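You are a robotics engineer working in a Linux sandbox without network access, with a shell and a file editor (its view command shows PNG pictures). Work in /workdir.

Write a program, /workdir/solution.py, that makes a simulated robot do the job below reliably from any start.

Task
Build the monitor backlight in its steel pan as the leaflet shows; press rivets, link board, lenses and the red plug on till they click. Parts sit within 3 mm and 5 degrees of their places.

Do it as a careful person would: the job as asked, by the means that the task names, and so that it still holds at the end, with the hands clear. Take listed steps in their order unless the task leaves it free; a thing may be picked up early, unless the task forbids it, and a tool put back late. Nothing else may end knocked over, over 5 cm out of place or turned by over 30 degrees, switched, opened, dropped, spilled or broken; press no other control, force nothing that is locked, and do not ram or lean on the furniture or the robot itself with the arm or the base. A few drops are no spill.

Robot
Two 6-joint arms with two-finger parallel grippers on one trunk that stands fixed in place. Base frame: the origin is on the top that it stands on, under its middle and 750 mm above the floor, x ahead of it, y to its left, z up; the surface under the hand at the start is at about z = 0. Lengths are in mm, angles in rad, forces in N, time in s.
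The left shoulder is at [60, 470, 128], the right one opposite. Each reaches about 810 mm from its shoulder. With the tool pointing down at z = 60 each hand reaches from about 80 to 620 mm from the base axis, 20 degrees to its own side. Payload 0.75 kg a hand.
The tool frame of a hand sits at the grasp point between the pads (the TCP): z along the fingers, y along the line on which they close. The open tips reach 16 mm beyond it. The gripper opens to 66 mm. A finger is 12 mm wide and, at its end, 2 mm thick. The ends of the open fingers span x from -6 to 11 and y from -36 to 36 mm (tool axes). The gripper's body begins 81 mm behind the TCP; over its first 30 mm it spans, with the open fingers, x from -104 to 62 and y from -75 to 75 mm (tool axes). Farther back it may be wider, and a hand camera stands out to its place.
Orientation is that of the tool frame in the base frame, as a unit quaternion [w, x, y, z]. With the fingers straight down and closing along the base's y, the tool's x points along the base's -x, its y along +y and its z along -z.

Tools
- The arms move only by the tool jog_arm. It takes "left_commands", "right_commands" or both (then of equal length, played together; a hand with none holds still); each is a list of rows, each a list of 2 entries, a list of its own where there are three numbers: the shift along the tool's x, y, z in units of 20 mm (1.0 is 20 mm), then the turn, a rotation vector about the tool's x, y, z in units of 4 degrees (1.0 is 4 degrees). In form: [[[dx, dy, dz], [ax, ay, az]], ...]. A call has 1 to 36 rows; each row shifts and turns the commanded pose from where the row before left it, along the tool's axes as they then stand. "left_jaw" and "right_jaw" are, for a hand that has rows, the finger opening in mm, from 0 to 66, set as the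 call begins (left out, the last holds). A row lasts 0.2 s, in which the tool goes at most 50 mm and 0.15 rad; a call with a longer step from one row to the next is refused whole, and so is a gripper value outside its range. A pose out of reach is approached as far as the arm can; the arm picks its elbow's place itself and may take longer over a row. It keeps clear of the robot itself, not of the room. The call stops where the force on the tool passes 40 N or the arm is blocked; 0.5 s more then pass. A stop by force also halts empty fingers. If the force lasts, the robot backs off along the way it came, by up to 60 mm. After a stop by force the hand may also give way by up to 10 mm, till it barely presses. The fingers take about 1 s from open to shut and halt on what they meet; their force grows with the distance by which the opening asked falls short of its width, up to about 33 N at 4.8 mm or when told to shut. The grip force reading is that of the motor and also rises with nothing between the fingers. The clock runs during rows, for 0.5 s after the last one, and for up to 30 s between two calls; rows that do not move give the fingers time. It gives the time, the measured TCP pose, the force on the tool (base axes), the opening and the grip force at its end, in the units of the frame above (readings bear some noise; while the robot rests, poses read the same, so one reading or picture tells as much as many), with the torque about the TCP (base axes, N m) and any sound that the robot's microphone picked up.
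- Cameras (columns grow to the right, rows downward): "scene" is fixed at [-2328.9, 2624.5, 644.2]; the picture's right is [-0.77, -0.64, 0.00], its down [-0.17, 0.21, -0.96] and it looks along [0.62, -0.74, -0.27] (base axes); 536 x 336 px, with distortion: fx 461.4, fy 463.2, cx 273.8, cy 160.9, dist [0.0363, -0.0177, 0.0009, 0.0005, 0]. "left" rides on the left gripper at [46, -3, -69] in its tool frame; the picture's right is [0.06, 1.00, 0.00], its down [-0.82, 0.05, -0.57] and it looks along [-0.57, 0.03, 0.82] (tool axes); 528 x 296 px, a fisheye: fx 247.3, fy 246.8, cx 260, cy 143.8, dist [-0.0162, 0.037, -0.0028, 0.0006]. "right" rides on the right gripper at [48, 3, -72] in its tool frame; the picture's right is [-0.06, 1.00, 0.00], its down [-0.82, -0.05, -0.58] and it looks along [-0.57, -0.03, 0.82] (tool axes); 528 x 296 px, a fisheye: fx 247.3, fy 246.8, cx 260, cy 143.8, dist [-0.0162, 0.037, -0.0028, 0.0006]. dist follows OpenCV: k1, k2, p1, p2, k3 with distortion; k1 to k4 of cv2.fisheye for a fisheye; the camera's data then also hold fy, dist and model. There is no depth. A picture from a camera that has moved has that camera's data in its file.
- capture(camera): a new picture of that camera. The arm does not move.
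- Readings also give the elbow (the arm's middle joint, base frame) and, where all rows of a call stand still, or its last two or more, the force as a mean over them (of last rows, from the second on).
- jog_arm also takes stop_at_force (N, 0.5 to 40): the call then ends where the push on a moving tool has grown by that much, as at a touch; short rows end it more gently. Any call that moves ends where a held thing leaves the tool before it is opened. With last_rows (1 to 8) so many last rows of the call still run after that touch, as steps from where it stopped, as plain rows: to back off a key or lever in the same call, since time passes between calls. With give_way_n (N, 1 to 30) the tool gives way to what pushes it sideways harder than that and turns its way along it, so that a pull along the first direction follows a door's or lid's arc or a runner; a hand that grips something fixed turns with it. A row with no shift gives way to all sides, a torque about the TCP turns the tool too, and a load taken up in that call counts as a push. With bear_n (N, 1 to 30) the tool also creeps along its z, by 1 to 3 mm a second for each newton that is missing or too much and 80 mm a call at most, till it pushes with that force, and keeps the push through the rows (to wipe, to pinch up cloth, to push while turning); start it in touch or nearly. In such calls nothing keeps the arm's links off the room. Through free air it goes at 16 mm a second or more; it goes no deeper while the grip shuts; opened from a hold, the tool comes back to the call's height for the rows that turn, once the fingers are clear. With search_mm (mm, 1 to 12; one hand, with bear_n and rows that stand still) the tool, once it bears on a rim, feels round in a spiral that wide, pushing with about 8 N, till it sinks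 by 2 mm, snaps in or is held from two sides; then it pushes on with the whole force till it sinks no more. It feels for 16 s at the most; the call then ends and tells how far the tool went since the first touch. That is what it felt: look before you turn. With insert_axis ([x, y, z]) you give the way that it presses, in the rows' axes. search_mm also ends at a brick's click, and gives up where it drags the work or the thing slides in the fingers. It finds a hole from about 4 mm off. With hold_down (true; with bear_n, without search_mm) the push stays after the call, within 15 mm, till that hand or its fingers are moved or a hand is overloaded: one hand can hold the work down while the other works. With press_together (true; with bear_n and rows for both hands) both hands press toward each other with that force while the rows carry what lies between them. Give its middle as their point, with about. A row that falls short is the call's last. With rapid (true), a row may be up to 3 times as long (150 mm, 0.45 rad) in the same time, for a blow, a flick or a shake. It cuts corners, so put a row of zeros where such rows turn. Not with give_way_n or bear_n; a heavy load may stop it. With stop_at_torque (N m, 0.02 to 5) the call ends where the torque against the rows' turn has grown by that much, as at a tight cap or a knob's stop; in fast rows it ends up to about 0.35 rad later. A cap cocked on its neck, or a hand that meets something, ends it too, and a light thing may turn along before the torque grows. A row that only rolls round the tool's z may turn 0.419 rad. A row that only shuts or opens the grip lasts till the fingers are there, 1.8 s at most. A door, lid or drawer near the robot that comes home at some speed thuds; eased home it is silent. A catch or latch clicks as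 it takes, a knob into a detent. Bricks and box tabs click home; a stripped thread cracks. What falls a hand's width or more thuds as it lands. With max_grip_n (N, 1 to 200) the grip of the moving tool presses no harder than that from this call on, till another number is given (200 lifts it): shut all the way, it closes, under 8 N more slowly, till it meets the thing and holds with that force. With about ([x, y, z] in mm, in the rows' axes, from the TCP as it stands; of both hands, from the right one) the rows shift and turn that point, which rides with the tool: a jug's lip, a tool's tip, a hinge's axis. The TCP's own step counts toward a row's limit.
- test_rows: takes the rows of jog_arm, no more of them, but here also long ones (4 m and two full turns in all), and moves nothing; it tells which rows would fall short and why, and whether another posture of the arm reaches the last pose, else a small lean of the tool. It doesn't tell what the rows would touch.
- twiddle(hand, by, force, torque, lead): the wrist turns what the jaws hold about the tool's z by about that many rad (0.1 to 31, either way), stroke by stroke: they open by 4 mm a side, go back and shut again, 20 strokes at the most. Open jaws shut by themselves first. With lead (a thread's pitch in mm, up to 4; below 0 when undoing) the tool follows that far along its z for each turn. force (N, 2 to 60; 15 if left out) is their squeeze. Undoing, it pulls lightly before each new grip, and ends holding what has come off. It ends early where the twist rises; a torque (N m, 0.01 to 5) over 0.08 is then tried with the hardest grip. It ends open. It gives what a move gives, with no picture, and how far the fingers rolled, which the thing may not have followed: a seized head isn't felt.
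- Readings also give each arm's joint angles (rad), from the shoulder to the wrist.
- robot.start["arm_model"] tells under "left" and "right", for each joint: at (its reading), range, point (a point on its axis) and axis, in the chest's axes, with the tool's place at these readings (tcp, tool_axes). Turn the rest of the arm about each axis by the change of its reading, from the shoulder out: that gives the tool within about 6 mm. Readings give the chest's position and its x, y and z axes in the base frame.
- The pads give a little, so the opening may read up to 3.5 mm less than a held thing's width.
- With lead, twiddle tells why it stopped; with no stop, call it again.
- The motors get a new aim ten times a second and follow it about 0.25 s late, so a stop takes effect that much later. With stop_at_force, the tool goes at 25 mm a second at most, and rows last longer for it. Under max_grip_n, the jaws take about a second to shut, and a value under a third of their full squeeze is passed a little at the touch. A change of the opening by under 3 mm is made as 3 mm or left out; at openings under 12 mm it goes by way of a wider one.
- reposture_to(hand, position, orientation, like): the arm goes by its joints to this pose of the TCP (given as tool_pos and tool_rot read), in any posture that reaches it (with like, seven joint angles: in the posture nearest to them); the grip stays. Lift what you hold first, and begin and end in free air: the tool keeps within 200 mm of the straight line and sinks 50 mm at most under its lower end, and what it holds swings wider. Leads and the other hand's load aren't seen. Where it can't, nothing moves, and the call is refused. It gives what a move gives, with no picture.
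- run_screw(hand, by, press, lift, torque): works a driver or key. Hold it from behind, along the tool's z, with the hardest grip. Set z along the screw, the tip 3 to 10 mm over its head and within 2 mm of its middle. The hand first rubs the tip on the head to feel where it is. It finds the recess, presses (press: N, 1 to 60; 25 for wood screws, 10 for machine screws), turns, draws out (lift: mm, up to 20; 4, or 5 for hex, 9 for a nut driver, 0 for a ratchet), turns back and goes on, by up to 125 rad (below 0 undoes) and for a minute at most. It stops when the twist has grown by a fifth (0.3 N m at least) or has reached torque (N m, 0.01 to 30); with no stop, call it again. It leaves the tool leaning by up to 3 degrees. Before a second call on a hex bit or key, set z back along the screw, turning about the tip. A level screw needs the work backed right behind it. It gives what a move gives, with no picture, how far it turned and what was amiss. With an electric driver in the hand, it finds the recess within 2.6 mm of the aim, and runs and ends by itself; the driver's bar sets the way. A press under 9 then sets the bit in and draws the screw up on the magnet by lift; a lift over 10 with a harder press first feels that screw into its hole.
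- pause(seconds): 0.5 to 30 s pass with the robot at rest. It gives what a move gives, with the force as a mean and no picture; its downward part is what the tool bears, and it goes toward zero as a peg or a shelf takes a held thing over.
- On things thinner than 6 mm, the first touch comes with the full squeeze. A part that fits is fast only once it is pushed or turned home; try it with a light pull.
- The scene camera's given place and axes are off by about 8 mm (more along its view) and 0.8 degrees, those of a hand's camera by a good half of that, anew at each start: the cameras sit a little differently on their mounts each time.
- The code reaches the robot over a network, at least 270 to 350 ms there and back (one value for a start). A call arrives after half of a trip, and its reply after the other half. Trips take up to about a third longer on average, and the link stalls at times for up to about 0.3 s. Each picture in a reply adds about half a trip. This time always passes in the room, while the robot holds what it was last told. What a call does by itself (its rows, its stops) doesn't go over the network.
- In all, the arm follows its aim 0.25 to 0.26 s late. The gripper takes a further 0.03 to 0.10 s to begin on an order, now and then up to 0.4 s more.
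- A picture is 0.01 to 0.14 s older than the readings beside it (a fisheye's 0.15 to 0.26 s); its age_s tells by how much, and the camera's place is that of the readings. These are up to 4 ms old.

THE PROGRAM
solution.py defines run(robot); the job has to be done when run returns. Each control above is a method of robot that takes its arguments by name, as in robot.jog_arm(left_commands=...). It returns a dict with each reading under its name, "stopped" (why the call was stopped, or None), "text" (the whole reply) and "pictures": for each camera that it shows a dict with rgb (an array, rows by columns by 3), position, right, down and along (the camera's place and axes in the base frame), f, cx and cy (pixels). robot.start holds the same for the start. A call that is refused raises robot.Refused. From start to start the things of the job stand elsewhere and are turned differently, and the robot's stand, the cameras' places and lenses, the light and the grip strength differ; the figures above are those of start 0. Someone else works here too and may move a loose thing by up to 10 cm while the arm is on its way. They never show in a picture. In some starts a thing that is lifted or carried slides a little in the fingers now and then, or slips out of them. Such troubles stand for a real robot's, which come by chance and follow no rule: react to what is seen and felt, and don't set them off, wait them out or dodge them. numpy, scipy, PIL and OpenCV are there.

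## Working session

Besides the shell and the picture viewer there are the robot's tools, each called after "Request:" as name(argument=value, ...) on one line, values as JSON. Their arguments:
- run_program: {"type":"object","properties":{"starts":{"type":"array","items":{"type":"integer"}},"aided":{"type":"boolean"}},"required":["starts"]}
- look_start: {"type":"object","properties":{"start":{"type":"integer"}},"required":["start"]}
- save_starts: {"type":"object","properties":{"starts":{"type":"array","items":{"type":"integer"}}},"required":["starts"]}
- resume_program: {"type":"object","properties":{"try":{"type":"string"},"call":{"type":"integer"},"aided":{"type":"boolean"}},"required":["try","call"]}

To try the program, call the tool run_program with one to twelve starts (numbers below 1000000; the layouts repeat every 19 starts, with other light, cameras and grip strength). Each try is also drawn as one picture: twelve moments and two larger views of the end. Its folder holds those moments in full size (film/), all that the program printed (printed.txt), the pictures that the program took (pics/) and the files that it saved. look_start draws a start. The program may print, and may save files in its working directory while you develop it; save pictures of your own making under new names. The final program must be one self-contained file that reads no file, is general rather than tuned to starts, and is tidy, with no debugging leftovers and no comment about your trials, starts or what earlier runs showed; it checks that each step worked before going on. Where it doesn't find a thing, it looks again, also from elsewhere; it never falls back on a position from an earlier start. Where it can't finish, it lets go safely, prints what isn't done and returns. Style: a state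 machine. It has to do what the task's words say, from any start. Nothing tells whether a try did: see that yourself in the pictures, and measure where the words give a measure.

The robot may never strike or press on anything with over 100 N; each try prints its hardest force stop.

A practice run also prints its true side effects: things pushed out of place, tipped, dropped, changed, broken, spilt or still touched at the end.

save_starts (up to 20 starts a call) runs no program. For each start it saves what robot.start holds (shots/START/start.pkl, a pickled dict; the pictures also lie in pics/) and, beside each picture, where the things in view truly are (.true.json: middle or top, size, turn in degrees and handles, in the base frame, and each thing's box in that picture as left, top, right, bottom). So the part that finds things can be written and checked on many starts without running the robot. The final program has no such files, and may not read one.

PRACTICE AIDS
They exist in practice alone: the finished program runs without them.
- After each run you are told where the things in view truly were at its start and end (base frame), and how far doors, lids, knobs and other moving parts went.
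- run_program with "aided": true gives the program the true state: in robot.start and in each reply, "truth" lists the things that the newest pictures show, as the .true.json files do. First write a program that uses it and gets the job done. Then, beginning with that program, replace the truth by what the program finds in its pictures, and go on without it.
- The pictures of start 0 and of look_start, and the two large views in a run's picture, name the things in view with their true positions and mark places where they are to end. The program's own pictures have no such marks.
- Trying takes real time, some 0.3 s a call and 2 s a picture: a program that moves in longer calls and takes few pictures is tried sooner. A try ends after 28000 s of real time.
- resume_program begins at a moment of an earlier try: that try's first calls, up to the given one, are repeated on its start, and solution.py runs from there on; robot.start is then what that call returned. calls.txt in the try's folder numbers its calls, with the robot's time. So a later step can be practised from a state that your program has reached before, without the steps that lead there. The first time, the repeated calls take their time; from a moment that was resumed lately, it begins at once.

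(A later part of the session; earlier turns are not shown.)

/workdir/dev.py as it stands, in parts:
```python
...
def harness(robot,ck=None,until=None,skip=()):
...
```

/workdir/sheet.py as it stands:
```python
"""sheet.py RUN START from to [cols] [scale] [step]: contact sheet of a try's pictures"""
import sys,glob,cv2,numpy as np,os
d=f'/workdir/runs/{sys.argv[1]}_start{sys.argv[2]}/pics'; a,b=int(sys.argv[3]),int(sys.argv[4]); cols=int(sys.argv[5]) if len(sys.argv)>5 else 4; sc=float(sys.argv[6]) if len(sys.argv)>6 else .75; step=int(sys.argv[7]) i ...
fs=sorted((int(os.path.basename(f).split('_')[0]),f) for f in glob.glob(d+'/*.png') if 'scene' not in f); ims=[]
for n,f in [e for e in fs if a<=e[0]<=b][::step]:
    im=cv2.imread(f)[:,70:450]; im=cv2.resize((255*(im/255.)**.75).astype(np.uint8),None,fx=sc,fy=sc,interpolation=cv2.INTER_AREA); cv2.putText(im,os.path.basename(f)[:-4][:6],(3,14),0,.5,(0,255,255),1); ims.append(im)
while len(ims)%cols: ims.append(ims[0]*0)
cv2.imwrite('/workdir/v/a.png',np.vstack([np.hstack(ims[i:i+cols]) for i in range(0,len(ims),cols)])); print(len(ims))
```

```bash
cd /workdir && cat src/h_plan.py
```

```text
from g_parts import *
# ---------------------------------------------------------------- planning grasps and ways

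TRAVEL = 58.0           # the fingertips' height between places
WALL = -575.0           # how far to the right the upper arm may swing
APEX = OUTLET + (19, 0, 85)     # the highest point on the plug's way
CORD_ROOM = peg(70, 85, 75, 0, 60, "any")       # where the cord may stand up; higher, once the plug is in the pan
REGRASP = 4.0           # the cost of putting a part down on the way
SPOTS = [(-120, y) for y in range(-250, 131, 50)] + [(x, y) for x in (-60, 0, 60, 110) for y in (-165, -210, -280)]
PLUG_SPOTS = [(x, y) for x in range(-28, 151, 13) for y in range(-74, 200, 13) if norm((x, y) - OUTLET[:2]) < 130]
TOTTERING = [PLUG.lying(about(0, angle * DEG)) for angle in (120, 150, 180, -150, -120)]


class Ground:
    """The height of things as seen from above, in cells of a millimetre, also widened by some margins."""
    CORNER, SIZE = np.array([-420, -660]), np.array([800, 1320])

    def __init__(self, things=(), under=None):
        self.heights = np.zeros(self.SIZE, np.float32) if under is None else under.heights.copy()
        self.widened = {}
        for solids, place in things:
            for solid in solids:
                self.add(solid, place)

    def add(self, solid, place):
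        corners = apply(place, solid.points)[:, :2] - self.CORNER
        low, high = (np.clip(v, 0, self.SIZE).astype(int) for v in (corners.min(0), corners.max(0) + 2))
        xs, ys = (np.arange(low[k], high[k]) + self.CORNER[k] for k in (0, 1))
        top, bottom = np.full((len(xs), len(ys)), np.inf), -np.inf
        for plane in solid.planes:
            normal = place[:3, :3] @ plane[:3]
            level = normal @ place[:3, 3] - plane[3] - normal[0] * xs[:, None] - normal[1] * ys
            if normal[2] > -1e-4:
                top = np.minimum(top, level / max(normal[2], 1e-4))
            else:
                bottom = np.maximum(bottom, level / normal[2])
        patch = self.heights[low[0]:high[0], low[1]:high[1]]
        patch[:] = np.maximum(patch, np.where(top >= bottom, top, 0))

    def height(self, points, margin=0):
        if margin not in self.widened:
            disc = cv2.getStructuringElement(cv2.MORPH_ELLIPSE, (2 * abs(margin) + 1,) * 2)
            self.widened[margin] = (cv2.dilate if margin > 0 else cv2.erode)(self.heights, disc)
        cells = np.clip((points[..., :2] - self.CORNER + 0.5).astype(int), 0, self.SIZE - 1)
        return self.widened[margin][cells[..., 0], cells[..., 1]]

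    def gap(self, points, margin):
        """How high the lowest of the points is above what lies within the margin of it."""
        return (points[..., 2] - self.height(points, margin)).min(-1)


def surroundings(arms):
    """Room that is not the hands': the leaflet and cartons behind the kit, the wall, and the robot's stand."""
    leaflet = Solid([(x, y, z) for x, z in ((168, 0), (380, 0), (380, 292)) for y in (-216, 236)], "white")
    things = [([leaflet, box((255, 380), (-660, 660), (0, 90), "any"), box((-420, 380), (-660, -620), (0, 900), "any"),
                box((-130, 150), (345, 660), (0, 85), "any")], np.eye(4))]
    for arm in arms:
        x, y, _ = arm.shoulder
        things.append(([box((x - 105, x + 105), (y - 105, y + 105), (0, 50), "any"),
                        box((x - 70, x + 70), (y - 70, y + 70), (0, 175), "any"),
                        box((-100, 90), (-470, 470), (0, 30), "any"), box((-60, 45), (-70, 70), (0, 900), "any")],
                       arm.base))
    return things


def raised(tips, height=TRAVEL):
    return shifted(tips, np.maximum(height - tips[..., 2, 3], 12)[..., None] * EZ)


def strain(arm, tips):
    """How awkward these poses are for the arm; infinite where it cannot take them."""
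    q = arm.joints_for(tips)
    corner = apply(arm.base, arm.shoulder + 300 * np.sin(q[..., 1, None]) * about(2, arm.sign * q[..., 0])[..., 0])
    cost = (3 * np.maximum(0.95 - q[..., 2], 0) + 3 * np.maximum(0.6 - q[..., 4], 0)
            + 3 * np.maximum(q[..., 4] - 1.95, 0) + 0.12 * q[..., 3] ** 2 + 0.04 * q[..., 5] ** 2
            + 0.03 * np.maximum(WALL + 20 - corner[..., 1], 0))
    return np.where(np.all((q > JOINT_LOW) & (q < JOINT_HIGH), -1) & (corner[..., 1] > WALL), cost, np.inf)


def rate_hand(arm, ground, tips, rolled=False):
    """The cost of coming straight down to each of these poses, leaving aside what the fingers meet."""
    costs = np.full(tips.shape[:-2], np.inf)
    lean = np.arctan2(tips[..., 2, 0], -tips[..., 2, 2])
    able = (lean < STEEPEST) & (lean > FLATTEST) & (np.abs(tips[..., 2, 1]) < (0.6 if rolled else 0.3))
    some = tips[able]
    above = raised(some)
    cost = np.maximum(strain(arm, some), strain(arm, above)) + 0.7 * lean[able] ** 2 + 20 * some[:, 2, 1] ** 2
    cost[np.abs(arm.joints_for(some) - arm.joints_for(above)).max(-1, initial=0) > 0.6] = np.inf
    near = np.isfinite(cost)
    gap = ground.gap(spread_out(some[near], BODY_POINTS), 8)
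    cost[near] += np.where(gap > 3, 0.06 * np.maximum(18 - gap, 0), np.inf)
    costs[able] = cost
    return costs


def finger_gap(ground, tips, openings, margin):
    return ground.gap(spread_out(tips, FINGER_POINTS + FINGER_WAYS * openings[..., None, None]), margin)


def has_room(arm, ground, tip):
    """Whether the hand, with its fingers as they are, can take this pose."""
    return bool(np.isfinite(strain(arm, tip[None])[0]) and ground.gap(apply(tip, BODY_POINTS), 3) > 0
                and finger_gap(ground, tip, np.array(arm.opening + 1), 0) > -1)


def crowding(gaps, picking):
    """The cost of fingers that have these gaps under them; to pick a part up they may, at need, be stopped short."""
    return np.where(gaps > 0.3, 0, np.where(gaps > (-12 if picking else 0), REGRASP - 0.6 * gaps, np.inf))


def arch(start, end, shares):
    """Points on the plug's way from one point to another: up over the cord's outlet, where the cord hangs free."""
    shares = np.asarray(shares)[..., None]
    bulge = APEX - (start + end) / 2
    return start + (end - start) * shares + bulge * 4 * shares * (1 - shares)


class CordNearby(Ground):
    """The heights of the cord around another part."""

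    def snags(self, tips, shut, wide):
        return sum(0.1 * np.clip(-finger_gap(self, tips, opening, 2), 0, 12) for opening in (shut + 2, wide))


class Cord:
    """The cord's points from the plug, whose pose is given, to the pan. It is soft, but springs back to its curls."""

    def __init__(self, points, plug):
        self.points, self.plug = points, plug

    def wound(self, place):
        """How far about the vertical the plug has to be turned to take this pose."""
        return wrap(np.arctan2(*place[1::-1, 0]) - np.arctan2(*self.plug[1::-1, 0]))

    @property
    def over_pan(self):
        return bool(np.all(np.abs(self.points[:, :2]) < (52, 110), 1).any())

    def snags(self, tips, shut, wide):
        """The cost of fingers that come along their own axis and hit the cord, or get into a loop of it."""
        points = np.linspace(self.points[1:-9], self.points[2:-8], 2, endpoint=False, axis=1).reshape(-1, 3)
        x, y, z = np.moveaxis((points - tips[:, None, :3, 3]) @ tips[:, :3, :3], -1, 0)
        shut, wide, y = shut[:, None] / 2, wide[:, None] / 2, np.abs(y)
        between = (x[:, 1:] * x[:, :-1] < 0) & ((y < wide + 1 - 0.2 * z) & (z < -1))[:, 1:]
        inside = np.min([-z, 4.95 - 0.196 * z - x, 4.95 - 0.356 * z + x, y - shut, wide + 1.6 - 0.445 * z - y], 0)
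        return 3.0 * (between.sum(1) % 2) + np.sqrt(np.clip(inside.max(1) + 1.5, 0, 9))

    def carried(self, ends, ground):
        """The cord after the plug has been carried to each of these poses, and how much more it is bent (rad).

        It is taken for a chain whose joints bend as little as they can.
        """
        links = np.diff(self.points[::-2], axis=0)
        turns = Rotation.from_matrix(ends[:, :3, :3] @ self.plug[:3, :3].T).as_rotvec()
        bends, count = np.zeros((len(ends), *links.shape)), len(links)
        for share in np.minimum(np.arange(1, 25) / 16, 1):
            frames = rotations_of(bends)
            for k in range(1, count):
                frames[:, k] = frames[:, k - 1] @ frames[:, k]
            steps = (frames @ links[..., None])[..., 0]
            nodes = self.points[-1] + np.cumsum(steps, 1)
            axes = np.swapaxes(frames, -1, -2)
            levers = (nodes[:, :, None] - (nodes - steps)[:, None]) * np.tri(count)[..., None]
            slopes = np.cross(axes[:, None], levers[..., None, :]).reshape(len(ends), count, -1, 3)
            sunk = (ground.height(nodes, -2) + 1.5 - nodes[..., 2])[:, 2:-1]
            twist = rotations_of(share * turns) @ np.swapaxes(frames[:, -1], -1, -2)
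            rows = np.concatenate([0.3 * np.swapaxes(slopes[:, -1], 1, 2),
                                   4 * axes.reshape(len(ends), -1, 3).swapaxes(1, 2),
                                   0.1 * slopes[:, 2:-1, :, 2] * (sunk > -0.5)[..., None]], 1)
            misses = np.c_[0.3 * (arch(self.points[0], spread_out(ends, ROOT[None])[:, 0], share) - nodes[:, -1]),
                           4 * Rotation.from_matrix(twist).as_rotvec(), 0.1 * np.maximum(sunk, 0)]
            pull = np.swapaxes(rows, 1, 2) @ misses[..., None] - bends.reshape(len(ends), -1, 1)
            bends += np.linalg.solve(np.swapaxes(rows, 1, 2) @ rows + 2 * np.eye(3 * count), pull).reshape(bends.shape)
        points = np.linspace(nodes - steps, nodes, 2, endpoint=False, axis=2).reshape(len(ends), -1, 3)
        cords = [Cord(each[::-1], end) for each, end in zip(np.concatenate([points, nodes[:, -1:]], 1), ends)]
        return cords, np.sqrt(count * np.sum(bends ** 2, (1, 2)))


class Options:
    """For each grasp of a part that lies in a given way: its cost to one arm, and the best pose of the fingers."""

    def __init__(self, arm, kind, place, ground, fingers_too=True, own=None, cord=None):
        tips = kind.equals(place)[:, None] @ kind.grasps
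        costs = rate_hand(arm, ground, tips, rolled=kind is PLUG)
        openings = np.broadcast_to(kind.widths + 7, costs.shape).copy()
        able = np.isfinite(costs)
        if fingers_too and able.any():
            some, shut, cost = tips[able], openings[able] - 7, costs[able]
            cost += crowding(finger_gap(ground, some, shut, 1), own)
            tried = []
            for spare, price in ((13, 0.0), (9, 0.15), (6, 0.4)):
                tried.append(price + crowding(finger_gap(own or ground, some, shut + spare, 1), own)
                             + 0.6 * (finger_gap(ground, some, shut + spare, 3) < 0.3)
                             + (cord.snags(some, shut, shut + spare) if cord else 0))
            costs[able], openings[able] = cost + np.min(tried, 0), shut + np.array([13, 9, 6])[np.argmin(tried, 0)]
        best = costs.argmin(0), np.arange(len(kind.grasps))
        self.costs, self.tips, self.openings = costs[best], tips[best], openings[best]
        q = arm.joints_for(self.tips).T
        self.headings = arm.sign * (q[0] - q[5] - q[3] * np.cos(q[4]))


def winding(part, place, starts, ends):
    """The cost to each arm of turning the plug from a place to the next, which winds up its cord."""
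    turn = np.array([end.headings - start.headings for start, end in zip(starts, ends)])
    if not part.slack:
        return np.zeros_like(turn)
    in_all = np.abs(part.slack.wound(place) + turn)
    return 0.3 * np.abs(turn) + 2 * np.maximum(np.abs(turn) - 3.6, 0) + 1.5 * np.maximum(in_all - 3.4, 0)


class Move:
    """One carry: which arm takes the part how, and where it leaves it."""

    def __init__(self, arm, part, grasp, start, end, final, cost):
        self.arm, self.part, self.final, self.cost = arm, part, final, cost
        self.grasp, self.width = part.kind.grasps[grasp], part.kind.widths[grasp]
        self.pick, self.opening, self.release = start.tips[grasp], start.openings[grasp], end.openings[grasp]
        self.target = end.tips[grasp] @ inv(self.grasp)


def spare_places(kind, rest, spots, turns, ground):
    """Ways to lay a part down like this on free spots of the board."""
    upright = not kind.turns and abs(rest[2, 2]) > 0.9
    headings = turned(2, np.arange(1 if upright else turns) * 2 * np.pi / turns) @ rest
    places = np.concatenate([shifted(headings, (*spot, BOARD_TOP)) for spot in spots])
    return places[ground.height(spread_out(places, kind.points), 10 if kind is PLUG else 13).max(1) < BOARD_TOP + 0.5]


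def halts_for(part, ground):
    """Where a part may be laid down on its way: (pose, its cord there, cost).

    The plug stays as it is laid only where its cord is little bent. One that has rolled on to its back may be let go
    tottering, for the cord to turn it over.
    """
    if not part.slack:
        return [(place, None, 0.0) for rest in part.kind.rests
                for place in spare_places(part.kind, rest, SPOTS, 12, ground)]
    halts, ways = [], [(rest, PLUG_SPOTS, 24, 500) for rest in PLUG.rests[:2]]
    if part.place[2, 2] < -0.4:
        ways += [(rest, PLUG_SPOTS[::3], 12, 80) for rest in TOTTERING]
    for rest, spots, turns, count in ways:
        places = spare_places(PLUG, rest, spots, turns, ground)
        places = places[Rotation.from_matrix(places[:, :3, :3] @ part.slack.plug[:3, :3].T).magnitude() < 2.9]
        if len(places):
            cords, bends = part.slack.carried(places, ground)
            costs = 0.35 * bends ** 2 + [3 * cord.over_pan for cord in cords]
            halts += [(places[k], cords[k], costs[k]) for k in np.argsort(costs)[:count]]
    return halts


def plan_move(arms, part, seat, ground, cord=None, direct=True, stops=True):
    """The first carry on the cheapest way to the seat, with stops on the board where one grasp will not do."""
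    kind, own = part.kind, Ground([part.thing], ground)
    starts = [Options(arm, kind, part.place, ground, own=own, cord=cord) for arm in arms]
    ends = [Options(arm, kind, seat, ground) for arm in arms]
    first = np.array([start.costs for start in starts]) + kind.costs
    for side, tip in part.shunned:
        for row, arm, start in zip(first, arms, starts):
            row += (arm.side == side) * 2.0 * (np.abs(start.tips[:, :3, :3] - tip[:3, :3]).max((1, 2)) < 0.4)
    last = np.array([end.costs for end in ends])
    total = first + last + winding(part, part.place, starts, ends) + (0 if direct else np.inf)
    a, g = np.unravel_index(total.argmin(), total.shape)
    move = Move(arms[a], part, g, starts[a], ends[a], True, total[a, g])
    halts = halts_for(part, ground) if stops and move.cost > REGRASP + 1 else []
    if halts:
        far = np.array([cost + 0.002 * norm(place[:3, 3] - part.middle)
                        + sum(1.2 * (norm(rotvec(inv(old) @ place)) < 0.7) + 0.4 * (norm((old - place)[:3, 3]) < 20)
                              for old in part.laid) for place, _, cost in halts])
        options = [[Options(arm, kind, place, ground, kind is PLUG, cord=each) for arm in arms]
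                   for place, each, _ in halts]
        costs = np.array([[option.costs for option in pair] for pair in options])
        leaving = [winding(part, halt[0], pair, ends) for halt, pair in zip(halts, options)]
        onward = (costs + kind.costs + last + leaving).min((1, 2))
        for _ in range(2):
            arriving = (costs + (onward + far * (kind is PLUG))[:, None, None] + REGRASP).min(0)
            onward = np.minimum(onward, (costs + kind.costs + arriving).min((1, 2)))
        onward = np.minimum(onward, 4 * REGRASP if part.slack else np.inf) + far + REGRASP
        total = first + costs + [winding(part, part.place, starts, pair) for pair in options] + onward[:, None, None]
        s, a, g = np.unravel_index(total.argmin(), total.shape)
        if total[s, a, g] < move.cost:
            move = Move(arms[a], part, g, starts[a], options[s][a], False, total[s, a, g])
    return move if np.isfinite(move.cost) else None


class Search:
    """Where a seat is likeliest to be, given the taps that missed it.

    A held part may have pitched between the pads, so its foot is least sure across the line on which they close.
    """
    STEP = 0.2

    def __init__(self, kind, tip, width):
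        xs = np.arange(-5, 5.01, self.STEP)
        self.offsets, self.capture, self.odds = np.stack(np.meshgrid(xs, xs), -1), kind.capture, 0
        pitched = 0.085 * (kind.core[2] - kind.points[:, 2].min()) * unit(np.cross(tip[:3, 1], EZ))[:2]
        for share, scale in ((1, width), (0.06, 2 * width)):
            weight = np.linalg.inv(0.5 ** 2 * np.eye(2) + np.outer(pitched, pitched)) / scale ** 2
            self.odds += share * np.exp(-0.5 * np.sum(self.offsets @ weight * self.offsets, -1))

    def best(self):
        hits = cv2.GaussianBlur(self.odds, (0, 0), np.hypot(0.5 * self.capture, 0.4) / self.STEP)
        return self.offsets[np.unravel_index(hits.argmax(), hits.shape)]

    def missed(self, offsets):
        for offset in offsets:
            self.odds *= 1 - 0.7 / (1 + (np.linalg.norm(self.offsets - offset, axis=-1) / self.capture) ** 6)
```

```bash
cd /workdir && python3 sheet.py 039 76049 298 432 6 0.68
```

```text
24
```

View /workdir/v/a.png

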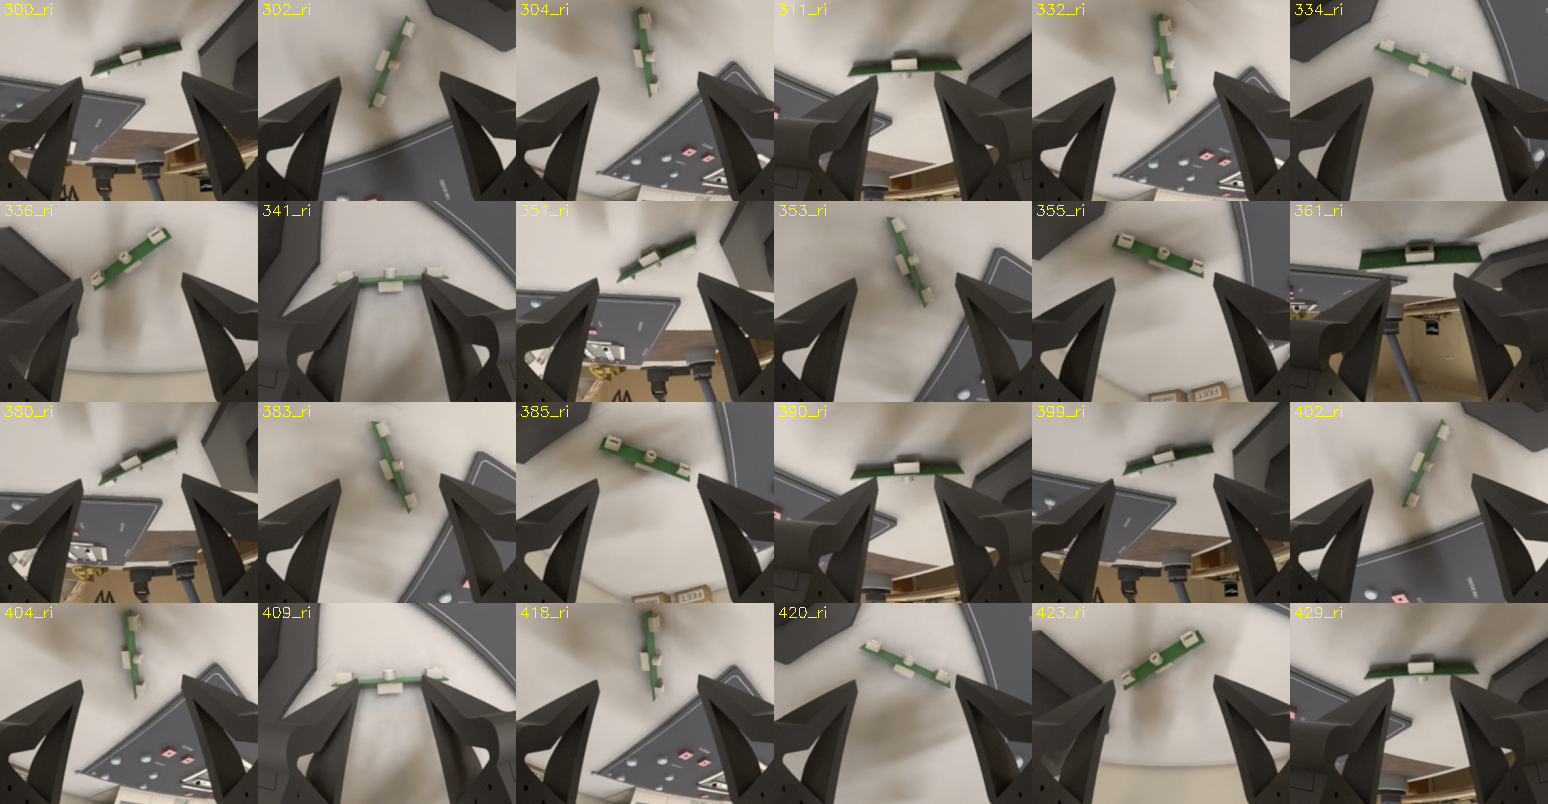

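```bash
cd /workdir && cat src/e_move.py; sed -n '276,375p' runs/039_start76049/calls.txt | awk '{printf "%s:%s:%s ", $1,$2,substr($4,1,3)}'
```

```text
from d_arm import *
# ---------------------------------------------------------------- one arm: moving

STIFFNESS = np.array([83.0, 260.0, 230.0, 45.0, 80.0, 10.4]) * 1000     # N mm per rad
SWING = np.array([8, 11, 10, 8, 9, 13]) / 1000       # the least that each joint turns on a precise approach
STILL = [[0, 0, 0], [0, 0, 0]]


class Interrupted(Exception):
    """A move was stopped short, or a held part has left the fingers."""


class Link:
    """The connection to the robot, with its latest readings and whether a part was heard to click home."""

    def __init__(self, robot):
        self.robot, self.readings, self.clicked = robot, dict(robot.start), False

    def call(self, name, **arguments):
        try:
            reply = getattr(self.robot, name)(**arguments)
        except self.robot.Refused as refusal:
            raise Interrupted(str(refusal)) from refusal
        self.readings.update({key: value for key, value in reply.items() if key.startswith(("left_", "right_"))})
        went_in, came_out = (str(reply.get("heard")).rfind(sound) for sound in ("snap", "pop"))
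        if went_in != came_out:
            self.clicked = went_in > came_out
        return reply


class Arm(Kinematics):
    """Moves the fingertips to poses in the kit's frame, leading each joint by what holds it back.

    A Kalman filter keeps track of that: six frictions, the weight that makes the arm sag, six wandering offsets.
    """

    def __init__(self, side, link):
        super().__init__(side)
        self.link = link
        self.aim = self.learnt_at = self.solve(self.tcp)
        self.drag = np.r_[4.2, 11.6, 8.2, 2.2, 2.2, 4.6, 9500, np.zeros(6)] / 1000
        self.doubt = np.diag(np.r_[0.9, 1.3, 1.2, 0.7, 0.8, 1.2, 2000, np.full(6, 3)] / 1000) ** 2
        self.blur, self.colours = 1.0, np.ones(3)       # of its camera
        self.load, self.hold = None, np.eye(4)          # the part that it holds, and that part's pose in the fingers
        self.gripped = 0.0                              # the opening at which it took the part

    def reading(self, name):
        return self.link.readings[f"{self.side}_{name}"]

    @property
    def tcp(self):
        w, x, y, z = self.reading("tool_rot")
        return pose(self.reading("tool_pos"), Rotation.from_quat([x, y, z, w]).as_matrix())

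    @property
    def joints(self):
        return self.solve(self.tcp)

    @property
    def tip(self):
        return self.tip_at(self.joints)

    @property
    def opening(self):
        return float(self.reading("grip_width"))

    @property
    def slipped(self):
        return self.load is not None and self.opening < self.gripped - 3

    def command(self, name, **arguments):
        reply = self.link.call(name, **arguments)
        if reply["stopped"] or "now the measured one" in reply["text"]:
            self.aim = self.joints
            raise Interrupted(reply["stopped"] or "out of reach")

    def send(self, aims, speed=40.0, jaw=None, rest=0):
        """Plays joint aims as rows of tool steps, none of them longer than speed (mm)."""
        rows, reached, last = [], [], self.aim
        for aim in aims:
            aim, count, excess = np.minimum(aim, JOINT_HIGH + 0.035), 0, 2      # at a limit the arm changes posture
            while excess > 1:
                count = max(count + 1, int(count * excess))
                frames = [self.chain(q)[2] for q in np.linspace(last, aim, count + 1)]
                steps = np.array([log6(inv(a) @ b) for a, b in zip(frames, frames[1:])])
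                excess = max(np.linalg.norm(steps[:, :3], axis=1).max() / speed,
                             np.linalg.norm(steps[:, 3:], axis=1).max() / 0.14, np.abs(aim - last).max() / count / 0.2)
            rows += [[(step[:3] / 20).tolist(), (step[3:] / (4 * DEG)).tolist()] for step in steps]
            reached += list(np.linspace(last, aim, count + 1)[1:])
            last = aim
        rows, reached = rows + [STILL] * rest, reached + [last] * rest
        options = {} if jaw is None else {f"{self.side}_jaw": float(np.clip(jaw, 0, 66))}
        for first in range(0, len(rows), 36):
            self.command("jog_arm", **{f"{self.side}_commands": rows[first:first + 36]}, **options)
            self.aim = reached[first:first + 36][-1]
        if self.slipped:
            raise Interrupted("the fingers are empty")

    def anchor(self):
        """Makes the robot's aim the one that is kept here, from which rows let it drift."""
        tcp = self.chain(self.aim)[2]
        x, y, z, w = Rotation.from_matrix(tcp[:3, :3]).as_quat().tolist()
        self.command("reposture_to", hand=self.side, position=tcp[:3, 3].tolist(), orientation=[w, x, y, z],
                     like=list(self.reading("joint angles")))

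    def leads(self, q, ways):
        """The matrix that turns the filter's state into each joint's lead; ways are 1, -1 or 0 for at rest."""
        hand = apply(self.tip_at(q), (0, 0, -95))
        return np.c_[np.diag(ways), self.slopes(q, hand)[2] / STIFFNESS, np.eye(6)]

    def scatter(self, q, shift, turn):
        """The covariance of the joints when the fingertips scatter by so many mm and rad."""
        back = np.linalg.pinv(self.slopes(q, self.tip_at(q)[:3, 3]))
        return back @ np.diag(np.repeat([shift, turn], 3) ** 2) @ back.T

    def follow(self, path, **options):
        """Goes through these joint angles."""
        last, aims = self.joints, []
        for q in path:
            lead = self.leads(q, np.sign(q - last) * (np.abs(q - last) > 6e-4)) @ self.drag
            if not aims and np.abs(lead + last - self.aim).max() > 0.008:
                aims.append(self.aim + 0.8 * (lead + last - self.aim))
            aims.append(q + lead)
            last = q
        self.send(aims, **options)

    def rise(self, height, way=EZ, **options):
        """Moves the fingertips up in a straight line."""
        self.follow(self.joints_near(line(self.tip, shifted(self.tip, height * way), 15)), **options)

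    def lower(self, tip, clear=0.0, way=EZ, jaw=None):
        """Comes slowly down to a pose, with every joint turning one way only.

        Where the pose may be in touch with something, it first stops clear above it, to see that it is on course.
        Gives where it stopped.
        """
        poses = shifted(tip, np.outer((0, clear, clear + 6), way))
        end, near, top = self.joints_for(poses)
        ways = np.where(end - top > -1e-3, 1, -1)
        top = near - ways * np.maximum((near - top) * ways, SWING)
        below = (poses[1] - self.tip)[2, 3]
        path = [self.joints_for(shifted(self.tip, below / way[2] * way)), top] if below > 1 else [top]
        for leeway in (0.8, 1.1, np.inf) if clear else (np.inf,):
            self.follow(path, jaw=jaw)
            self.approach(near, ways, np.maximum(1.3 * SWING, (near - top) * ways))
            stop, path = self.tip, [top]
            note("lower", (stop - poses[1])[:3, 3], self.drag[:6] * 1000)
            if norm(np.cross((stop - poses[1])[:3, 3], unit(way))) < leeway:
                break
        if clear:
            self.send([end + self.leads(end, ways) @ self.drag], speed=4)
        return stop

    def approach(self, goal, ways, run_up):
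        """The last stroke to these joint angles, in free air, where what is left over tells of the joints' drag."""
        self.anchor()
        early = (self.joints - goal) * ways > -0.25 * SWING
        if early.any():
            self.follow([np.where(early, goal - ways * run_up, self.joints)])
        kept = np.exp(-np.abs(goal - self.learnt_at).max() / 1.2)
        fade = np.r_[np.ones(7), np.full(6, kept)]
        self.drag, self.doubt, self.learnt_at = self.drag * fade, self.doubt * np.outer(fade, fade), goal
        self.doubt[7:, 7:] += (1.01 - kept ** 2) * self.scatter(goal, 1.2, 0.003)
        leads, start = self.leads(goal, ways), self.joints
        self.send([goal + leads @ self.drag], speed=4)
        telling = np.eye(6)[((self.joints - start) * ways > 0.0015) | ((goal - self.joints) * ways > 0)]
        noise = self.scatter(goal, 0.35, 0.0023) + np.eye(6) * 0.0008 ** 2
        self.learn(telling @ leads, telling @ (self.aim - self.joints), telling @ noise @ telling.T)

    def learn(self, leads, seen, noise):
        miss, cover = seen - leads @ self.drag, leads @ self.doubt @ leads.T + noise
        cover = cover * max(1, miss @ np.linalg.solve(cover, miss) / 25)
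        gain = self.doubt @ leads.T @ np.linalg.inv(cover)
        self.drag, self.doubt = self.drag + gain @ miss, self.doubt - gain @ leads @ self.doubt

    def slide(self, shift):
        """Moves the fingertips by a small shift, making up for what the joints' friction swallows."""
        goal = wish = shifted(self.tip, shift)
        for _ in range(4):
            self.follow([self.joints_for(wish)], speed=3)
            miss = (goal - self.tip)[:3, 3]
            note("slide", miss)
            if norm(miss[:2]) < 0.35:
                break
            wish = shifted(wish, 0.6 * miss)

    def bear(self, force):
        """Pushes down with this force where the fingertips are."""
        q = self.joints
        self.send([q + self.leads(q, np.zeros(6)) @ self.drag - force * self.slopes(q, self.tip[:3, 3])[2] / STIFFNESS],
                  speed=10)

    def jaws(self, opening):
        self.send([], jaw=opening, rest=3)
276:543.4:rep 277:544.6:jog 278:546.0:jog 279:547.0:rep 280:548.7:jog 281:550.0:jog 282:551.1:rep 283:552.8:jog 284:554.4:jog 285:555.9:jog 286:556.9:rep 287:558.6:jog 288:560.2:jog 289:561.1:jog 290:562.5:pau 291:564.8:jog 292:566.4:jog 293:571.5:jog 294:571.8:cap 295:576.2:jog 296:576.5:cap 297:580.8:jog 298:581.1:cap 299:588.9:jog 300:590.1:jog 301:591.2:rep 302:592.8:jog 303:593.1:cap 304:594.6:jog 305:595.6:rep 306:597.1:jog 307:599.1:jog 308:600.6:pau 309:602.0:jog 310:603.7:jog 311:609.6:jog 312:610.0:cap 313:615.4:jog 314:615.8:cap 315:618.9:jog 316:619.2:cap 317:630.3:jog 318:631.6:jog 319:632.6:rep 320:634.1:jog 321:634.4:cap 322:636.0:jog 323:637.0:rep 324:638.5:jog 325:639.7:jog 326:640.7:rep 327:642.3:jog 328:643.9:jog 329:645.4:jog 330:646.4:rep 331:648.1:jog 332:649.7:jog 333:651.1:jog 334:652.1:rep 335:653.8:jog 336:655.5:jog 337:657.0:jog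 338:658.4:jog 339:661.8:jog 340:662.1:cap 341:667.5:jog 342:667.8:cap 343:670.9:jog 344:671.2:cap 345:682.0:jog 346:683.1:jog 347:684.1:rep 348:685.4:jog 349:685.7:cap 350:687.2:jog 351:688.3:rep 352:689.5:jog 353:691.8:jog 354:693.2:pau 355:694.9:jog 356:696.5:jog 357:698.4:jog 358:698.7:cap 359:703.4:jog 360:703.8:cap 361:706.8:jog 362:707.2:cap 363:714.8:jog 364:716.0:jog 365:717.1:rep 366:718.5:jog 367:718.9:cap 368:720.4:jog 369:721.4:rep 370:722.9:jog 371:724.9:jog 372:726.3:pau 373:727.9:jog 374:729.6:jog 375:733.7:jog 
```

```bash
cd /workdir && cat stub.py; cat src/g_parts.py
```

```text
import os,sys; os.environ['OPENBLAS_NUM_THREADS']='1'; sys.path.insert(0,'/workdir')
from dev import *
def run(robot):
    harness(robot)
from f_cell import *
# ---------------------------------------------------------------- the parts and how they can be held

STEEPEST, FLATTEST = 57 * DEG, -68 * DEG        # how far the hand can lean before it meets the table


def finger_points(depths=(0, 2, 4.5, 7.5, 11, 15, 20, 26, 33, 40)):
    """Points on both shut fingers, and the way in which each moves as they open."""
    one = np.array([(x, y, -d) for d in depths for y in (0.1 * d, 1.6 + 0.445 * d)
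                    for x in np.linspace(-4.95 - 0.356 * d, 4.95 + 0.196 * d, 4)])
    points = np.r_[one, one * [1, -1, 1]]
    return points, np.repeat([0.5 * EY, -0.5 * EY], len(one), 0)


def body_points():
    """Points on the rest of the hand and the wrist, from between the fingers' ends."""
    rows = [(26, -60, 55), (-35, -66, 55), (20, -88, 78), (-40, -88, 78), (50, -83, 11), (61, -95, 11),
            (-107, -112, 35), (-118, -130, 35), (-80, -155, 35), (20, -115, 78), (-40, -115, 78)]
    rows += [(x, z, 50) for x in (-45, 45) for z in (-170, -240)]
    return np.array([(x, y, z) for x, z, half in rows for y in np.linspace(-half, half, 2 + half // 13)], float)


(FINGER_POINTS, FINGER_WAYS), BODY_POINTS = finger_points(), body_points()
BODY = [Solid(BODY_POINTS, "finger", False)]


class Kind:
    """A kind of part.

    turns: the turns about its z that leave it looking the same (0 for any);
    rests: the turns about its x at which it lies still on a table;
    capture: by how much it may miss its seat and still slide in.
    Heights above its seat: at entry it is just clear of it; below caught it has found the way in;
    at engaged it stays till it is pushed; below firm it can be let go and pressed from above.
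    forces: those with which it is pushed home, one after the other.
    """

    def __init__(self, name, solids, count, turns, rests, capture=0.0, heights=(0, 0, 0, 0), forces=()):
        self.name, self.solids, self.count, self.turns, self.capture = name, solids, count, turns, capture
        (self.entry, self.caught, self.engaged, self.firm), self.forces = heights, forces
        edges = [ends for s in solids for ends in s.points[s.edges[s.sharp, :2]]]
        self.points = np.vstack([np.linspace(a, b, 2 + int(norm(b - a) / 3)) for a, b in edges]
                                + [s.points for s in solids])
        self.points = self.points[np.unique(self.points.round(1), axis=0, return_index=True)[1]]
        self.middle = (self.points.min(0) + self.points.max(0)) / 2
        self.core, self.reach = solids[0].centre, np.linalg.norm(self.points - self.middle, axis=1).max()
        self.rests = [self.lying(about(0, angle * DEG)) for angle in rests]
        self.grasps, self.widths, self.costs = np.zeros((0, 4, 4)), np.zeros(0), np.zeros(0)

    def lying(self, rotation):
        """Its pose with this rotation, its middle over the origin and its lowest point at height 0."""
        middle = rotation @ self.middle
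        return pose((-middle[0], -middle[1], -(self.points @ rotation[2]).min()), rotation)

    def allow(self, frame, width, face, leans, cost=0.0, deepest=4.0, avoid=(), floors=None):
        """Adds grasps that close along the frame's y, on two faces of this size that lie width apart.

        Each goes as deep as the table and the part itself let it.
        """
        patch = apply(frame, [(x * face[0], 0, z * face[1]) for x in np.linspace(-0.5, 0.5, 13)
                              for z in np.linspace(-0.5, 0.5, 15)])
        fingers_open = FINGER_POINTS + FINGER_WAYS * (width + 2.5)
        for lean in leans:
            rotation = frame[:3, :3] @ pointing(0, lean * DEG)
            under = [rest for rest in (self.rests if floors is None else floors) if rest[2, :3] @ rotation[:, 2] < -0.6]
            options = []
            for side in np.arange(-4, 4.1, 1.0):
                for depth in np.arange(deepest, -5, -0.5):
                    tip = pose(patch.mean(0) + rotation @ (side, 0, depth), rotation)
                    points = apply(tip, fingers_open)
                    if (all(apply(rest, points)[:, 2].min() > 1.2 for rest in under)
                            and all(solid.distance(points).min() > 0.9 for solid in self.solids + list(avoid))):
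                        x, _, z = apply(inv(tip), patch).T
                        covered = np.mean((z < -0.7) & (x < 4.2 - 0.196 * z) & (x > -4.2 + 0.356 * z))
                        options.append((0.15 / (covered + 0.01) + 0.03 * abs(side), len(options), tip))
                        break
            if options and min(options)[0] < 1.6:
                self.grasps = np.r_[self.grasps, [min(options)[2]]]
                self.widths, self.costs = np.r_[self.widths, width], np.r_[self.costs, cost + min(options)[0]]

    def way_out(self, tip):
        """The way by which the fingers come and go: from above, or along themselves where they may be under a cord."""
        return -tip[:3, 2] / max(-tip[2, 2], 0.7) if self is PLUG else EZ

    def equals(self, place):
        """The poses that look the same as this one; of a round part that lies, those with a level y."""
        if self.turns:
            return place @ turned(2, np.arange(self.turns) * 2 * np.pi / self.turns)
        level = np.arctan2(place[2, 1], place[2, 0])
        return place @ turned(2, level + np.arange(24) * np.pi / 12)


PAN = Kind("pan", pan_shape(), 1, 1, ())
BAR = Kind("light bar", bar_shape(), 2, 1, (0,), 0.8, (6.3, 3.1, 0.0, 2.0), (11,))
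RIVET = Kind("rivet", rivet_shape(), 2, 0, (90, 180), 0.7, (7.0, 5.0, 3.7, 2.0), (11, 17, 23))
LINK = Kind("link board", link_shape(), 1, 2, (0, 63.4, 105), 1.0, (5.6, 3.4, 1.1, 2.4), (16, 23))
LENS = Kind("lens", lens_shape(), 6, 0, (0, 90, 180), 1.6, (3.1, 2.8, 1.2, 2.4), (16, 23))
PLUG = Kind("plug", plug_shape(), 1, 1, (90, -90, 180), 0.9, (6.8, 5.3, 3.8, 3.8), (16, 23, 30))
CORD_ROOT = Solid([ROOT + (x, 1.3 * np.cos(t), 1.3 * np.sin(t))
                   for x in (0, 7) for t in np.arange(8) * np.pi / 4], "red")


def list_grasps():
    every, upper, steep = range(-180, 180, 10), range(-90, 91, 10), range(-40, 41, 10)
    sideways, endways = about(2, np.pi / 2), about(0, np.pi / 2)
    for turn in (sideways, sideways.T):
        for y, cost in ((18.0, 0.0), (-37.0, 0.2)):
            BAR.allow(pose((0, y, 1.5), turn), 18.4, (8, 3), range(-20, 21, 10), cost, 2.8, floors=[])
            BAR.allow(pose((0, y, 1.5), turn), 18.4, (8, 3), [0], 1.5, 0.9, floors=[])
    for kind, width, middle, height in ((RIVET, 11.6, 4.5, 8.4), (LENS, 16.8, 3.65, 6.7)):
        kind.allow(pose(middle * EZ), width, (0, height), every,
                   floors=[np.eye(4)] + [rest @ turned(2, a) for rest in kind.rests for a in (np.pi / 2, -np.pi / 2)])
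        for turn in (sideways @ endways, sideways @ endways.T):
            for side in (-3.5, 0, 3.5):
                kind.allow(pose(kind.middle + side * turn[:, 0], turn), np.ptp(kind.points[:, 2]), (3, 3), [0],
                           1.0 + 0.2 * abs(side), 3.0, floors=[])
    LINK.allow(pose(5.85 * EZ), 10.8, (18, 7.7), steep)
    LINK.allow(pose(5.85 * EZ, sideways), 18.2, (10.6, 7.7), upper, 0.3,
               floors=[rest @ turned(2, a) for rest in LINK.rests for a in (0, np.pi)])
    for turn in (np.eye(3), about(2, np.pi)):
        floors = [np.eye(4)] + PLUG.rests
        PLUG.allow(pose(PLUG.core, turn), 11.8, (17.8, 12.7), steep, avoid=[CORD_ROOT], floors=floors[:1])
        PLUG.allow(pose(PLUG.core, turn), 11.8, (17.8, 12.7), range(120, 241, 20), avoid=[CORD_ROOT], floors=floors)
        PLUG.allow(pose(PLUG.core, turn @ sideways), 17.8, (11, 12.7), every, avoid=[CORD_ROOT], floors=floors)
    for turn in (endways, endways.T):
        PLUG.allow(pose(PLUG.middle, turn), 19.5, (12, 4), range(-180, 180, 20), 1.0, avoid=[CORD_ROOT])


list_grasps()


class Part:
    def __init__(self, kind, place, seated=False):
        self.kind, self.place, self.seated = kind, place, seated
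        self.home = False           # it has clicked
        self.shunned = []           # (hand, pose of the fingers) of the grasps that went wrong
        self.laid = []              # the poses in which it has been laid down
        self.slack = None           # the plug's cord as it lay before it was moved

    @property
    def middle(self):
        return apply(self.place, self.kind.middle)

    @property
    def thing(self):
        return self.kind.solids, self.place

    @property
    def in_pan(self):
        return bool(np.all(np.abs(apply(self.place, self.kind.points)[:, :2]) < (68, 115), 1).any())


class Seat:
    """Where a part belongs, on the part in another seat."""

    def __init__(self, kind, on, position, part=None):
        self.kind, self.on, self.position, self.part = kind, on, position, part
        self.tried = False          # a part has been brought here

    @property
    def place(self):
        place = self.on.part.place @ pose(self.position)
        return place if place[0, 0] > 0 else place @ turned(2, np.pi)

    @property
    def drawn(self):
        """Its pose if all that bears it sat exactly as drawn."""
        return self.on.drawn @ pose(self.position) if self.on else self.part.place

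    @property
    def astray(self):
        """How far along x it is from where it is drawn."""
        return (self.place - self.drawn)[0, 3]

    def like(self, place):
        """The seat's pose, turned about its z to be as near to this pose as the part's shape allows."""
        between = self.place[:3, :3].T @ place[:3, :3]
        turn = np.arctan2(between[1, 0] - between[0, 1], between[0, 0] + between[1, 1])
        return self.place @ turned(2, turn - wrap(turn, 2 * np.pi / self.kind.turns) if self.kind.turns else turn)

    def holds(self, place):
        """Whether a part with this pose is in the seat, pressed home or not."""
        off = inv(self.like(place)) @ place
        corners = apply(off, self.kind.points) - self.kind.points
        return bool(np.linalg.norm(corners[:, :2], axis=1).max() < (4.5 if self.kind is PLUG else 2.6)
                    and corners[:, 2].min() > -2.6 and corners[:, 2].max() < self.kind.firm + 0.7)


def swung(place, shift):
    """A bar's pose after it has swung on its pin till its rivet hole has shifted by so much."""
    pin = pose((0, PIN_Y, 0))
    return place @ pin @ turned(2, shift / (PIN_Y - BOSS_Y)) @ inv(pin)


def list_seats(pan):
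    """The seats in the leaflet's order; of the lenses, those that are hardest to reach come first."""
    jig = Seat(PAN, None, (0, 0, 0), pan)
    bars = [Seat(BAR, jig, (x, 0, BAR_LEVEL)) for x in (RIB_X, -RIB_X)]
    link = Seat(LINK, jig, (0, BLADE_Y, 25))
    return (bars + [Seat(RIVET, bar, (0, BOSS_Y, 3)) for bar in bars] + [link]
            + [Seat(LENS, bar, (0, y, 3)) for y in LED_YS for bar in bars] + [Seat(PLUG, link, (0, 0, 9.8))])
```

```bash
cd /workdir && cat > solution.py <<'E'
import os,sys; os.environ['OPENBLAS_NUM_THREADS']='1'; sys.path.insert(0,'/workdir')
from dev import *
def run(robot):
    harness(robot,until=lambda job,st: job.progress>=5)
E
```

```text
(no output)
```

Request:
run_program(starts=[76049,76068,76087], aided=true)

```text
start 76049: the program ran to its end; ended at 590 s after 312 calls; force stops 0; side effects: none; picture: runs/040_start76049/film.png
truly, at the start (base frame, mm): white light bar middle [328.0, 180.0, 19.0], turned 0.0 degrees; white light bar middle [328.0, 245.0, 19.0], turned 0.0 degrees; round lens middle [379.0, -308.0, 12.0], turned -54.0 degrees; round lens middle [454.0, -285.0, 12.0], turned -63.0 degrees; black push rivet middle [437.0, 43.0, 13.0], turned -59.0 degrees; round lens middle [391.0, -211.0, 12.0], turned -126.0 degrees; round lens middle [497.0, -326.0, 5.0], turned 125.0 degrees; round lens middle [343.0, -273.0, 12.0], turned 28.0 degrees; black push rivet middle [271.0, -261.0, 13.0], turned 14.0 degrees; green link board middle [231.0, -336.0, 12.0], turned 135.0 degrees; red power plug middle [383.0, 134.0, 13.0], turned 105.0 degrees; steel backlight pan middle [328.0, -5.0, 17.0], turned -90.0 degrees; black kit board middle [328.0, -5.0, 8.0], turned -90.0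 degrees; red power lead middle [423.0, 87.0, 16.0]; leaflet middle [596.0, -5.0, 133.0], turned -90.0 degrees; feet carton middle [638.0, -435.0, 25.0], turned -83.0 degrees
truly, at the end (base frame, mm): white light bar middle [293.0, -5.0, 19.0], turned -90.0 degrees; white light bar middle [361.0, -5.0, 19.0], turned -90.0 degrees; round lens middle [454.0, -183.0, 12.0], turned 44.0 degrees; round lens middle [379.0, -308.0, 12.0], turned -54.0 degrees; round lens middle [454.0, -285.0, 12.0], turned -63.0 degrees; black push rivet middle [293.0, -93.0, 19.0], turned -159.0 degrees; round lens middle [391.0, -211.0, 12.0], turned -126.0 degrees; round lens middle [497.0, -326.0, 5.0], turned 125.0 degrees; round lens middle [343.0, -273.0, 12.0], turned 28.0 degrees; black push rivet middle [361.0, -93.0, 19.0], turned 128.0 degrees; green link board middle [327.0, 87.0, 27.0], turned -90.0 degrees; red power plug middle [383.0, 135.0, 13.0], turned 150.0 degrees; steel backlight pan middle [327.0, -5.0, 17.0], turned -90.0 degrees; black kit board middle [328.0, -5.0, 8.0], turned -90.0 degrees; red power lead middle [423.0, 87.0, 16.0]; yellow cloth middle [354.0, 422.0, 22.0], its own corners [[244.0, 391.0, 1.0], [367.0, 385.0, 1.0], [398.0, 503.0, 1.0], [325.0, 368.0, 22.0]], 18% lying open
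S B:igafuci B:igafuci R:igaf-----u~uc R:igLigafuc K:igafuc | 5/12 cpu 77 real 884

start 76068: the program ran to its end; ended at 1217 s after 692 calls; force stops 0; side effects: none; picture: runs/040_start76068/film.png
truly, at the start (base frame, mm): white light bar middle [328.0, 180.0, 19.0], turned 0.0 degrees; white light bar middle [328.0, 245.0, 19.0], turned 0.0 degrees; round lens middle [454.0, -183.0, 12.0], turned 44.0 degrees; round lens middle [379.0, -308.0, 12.0], turned -54.0 degrees; round lens middle [454.0, -285.0, 12.0], turned -63.0 degrees; black push rivet middle [437.0, 43.0, 13.0], turned -59.0 degrees; round lens middle [391.0, -211.0, 12.0], turned -126.0 degrees; round lens middle [497.0, -327.0, 5.0], turned 125.0 degrees; round lens middle [343.0, -273.0, 12.0], turned 28.0 degrees; black push rivet middle [271.0, -261.0, 13.0], turned 14.0 degrees; green link board middle [231.0, -336.0, 12.0], turned 135.0 degrees; red power plug middle [383.0, 134.0, 13.0], turned 105.0 degrees; steel backlight pan middle [328.0, -5.0, 17.0], turned -90.0 degrees; black kit board middle [328.0, -5.0, 8.0], turned -90.0 degrees; red power lead middle [423.0, 87.0, 16.0]; leaflet middle [596.0, -5.0, 133.0], turned -90.0 degrees
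truly, at the end (base frame, mm): white light bar middle [362.0, -5.0, 19.0], turned -90.0 degrees; white light bar middle [294.0, -5.0, 19.0], turned -90.0 degrees; round lens middle [454.0, -183.0, 12.0], turned 44.0 degrees; round lens middle [379.0, -308.0, 12.0], turned -54.0 degrees; round lens middle [454.0, -285.0, 12.0], turned -63.0 degrees; black push rivet middle [294.0, -93.0, 19.0], turned 134.0 degrees; round lens middle [391.0, -211.0, 12.0], turned -127.0 degrees; round lens middle [497.0, -327.0, 5.0], turned 125.0 degrees; round lens middle [343.0, -273.0, 12.0], turned 28.0 degrees; black push rivet middle [362.0, -93.0, 19.0], turned 164.0 degrees; green link board middle [327.0, 87.0, 27.0], turned -90.0 degrees; red power plug middle [383.0, 134.0, 13.0], turned 152.0 degrees; steel backlight pan middle [327.0, -5.0, 17.0], turned -90.0 degrees; black kit board middle [328.0, -5.0, 8.0], turned -90.0 degrees; red power lead middle [423.0, 87.0, 17.0]; yellow cloth middle [354.0, 422.0, 22.0], its own corners [[244.0, 391.0, 1.0], [368.0, 385.0, 1.0], [398.0, 502.0, 1.0], [325.0, 368.0, 22.0]], 18% lying open
S B:igaf--uci B:igafuci R:igaf--------af--------af--------af--------aLigaaLi B:igafuci R:igafuc R:igLigafucPc K:igafuc | 5/12 cpu 106 real 1826

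start 76087: the program ran to its end; ended at 538 s after 264 calls; force stops 0; side effects: none; picture: runs/040_start76087/film.png
truly, at the start (base frame, mm): white light bar middle [328.0, 180.0, 19.0], turned 0.0 degrees; white light bar middle [328.0, 245.0, 19.0], turned 0.0 degrees; round lens middle [454.0, -183.0, 12.0], turned 44.0 degrees; round lens middle [379.0, -308.0, 12.0], turned -54.0 degrees; round lens middle [454.0, -285.0, 12.0], turned -63.0 degrees; black push rivet middle [437.0, 43.0, 13.0], turned -59.0 degrees; round lens middle [391.0, -211.0, 12.0], turned -126.0 degrees; round lens middle [497.0, -326.0, 5.0], turned 125.0 degrees; round lens middle [343.0, -273.0, 12.0], turned 28.0 degrees; black push rivet middle [271.0, -261.0, 13.0], turned 14.0 degrees; green link board middle [231.0, -336.0, 12.0], turned 135.0 degrees; red power plug middle [383.0, 134.0, 13.0], turned 105.0 degrees; steel backlight pan middle [328.0, -5.0, 17.0], turned -90.0 degrees; black kit board middle [328.0, -5.0, 8.0], turned -90.0 degrees; red power lead middle [423.0, 87.0, 16.0]; leaflet middle [596.0, -5.0, 133.0], turned -90.0 degrees
truly, at the end (base frame, mm): white light bar middle [362.0, -5.0, 19.0], turned -90.0 degrees; white light bar middle [293.0, -6.0, 19.0], turned -90.0 degrees; round lens middle [454.0, -183.0, 12.0], turned 44.0 degrees; round lens middle [379.0, -308.0, 12.0], turned -54.0 degrees; round lens middle [454.0, -285.0, 12.0], turned -63.0 degrees; black push rivet middle [293.0, -94.0, 19.0], turned -165.0 degrees; round lens middle [391.0, -211.0, 12.0], turned -126.0 degrees; round lens middle [497.0, -326.0, 5.0], turned 125.0 degrees; round lens middle [343.0, -273.0, 12.0], turned 28.0 degrees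; black push rivet middle [361.0, -94.0, 19.0], turned 132.0 degrees; green link board middle [327.0, 86.0, 27.0], turned -89.0 degrees; red power plug middle [383.0, 134.0, 13.0], turned 150.0 degrees; steel backlight pan middle [327.0, -6.0, 17.0], turned -90.0 degrees; black kit board middle [328.0, -5.0, 8.0], turned -90.0 degrees; red power lead middle [423.0, 87.0, 17.0]; yellow cloth middle [354.0, 422.0, 22.0], its own corners [[244.0, 391.0, 1.0], [367.0, 385.0, 1.0], [398.0, 503.0, 1.0], [325.0, 368.0, 22.0]], 18% lying open
S B:igafuci B:igaf--uci R:igafuc R:igLigafuc K:igafuc | 5/12 cpu 78 real 775
```

```bash
cd /workdir && cp bak/final_038.py solution.py
```

```text
(no output)
```

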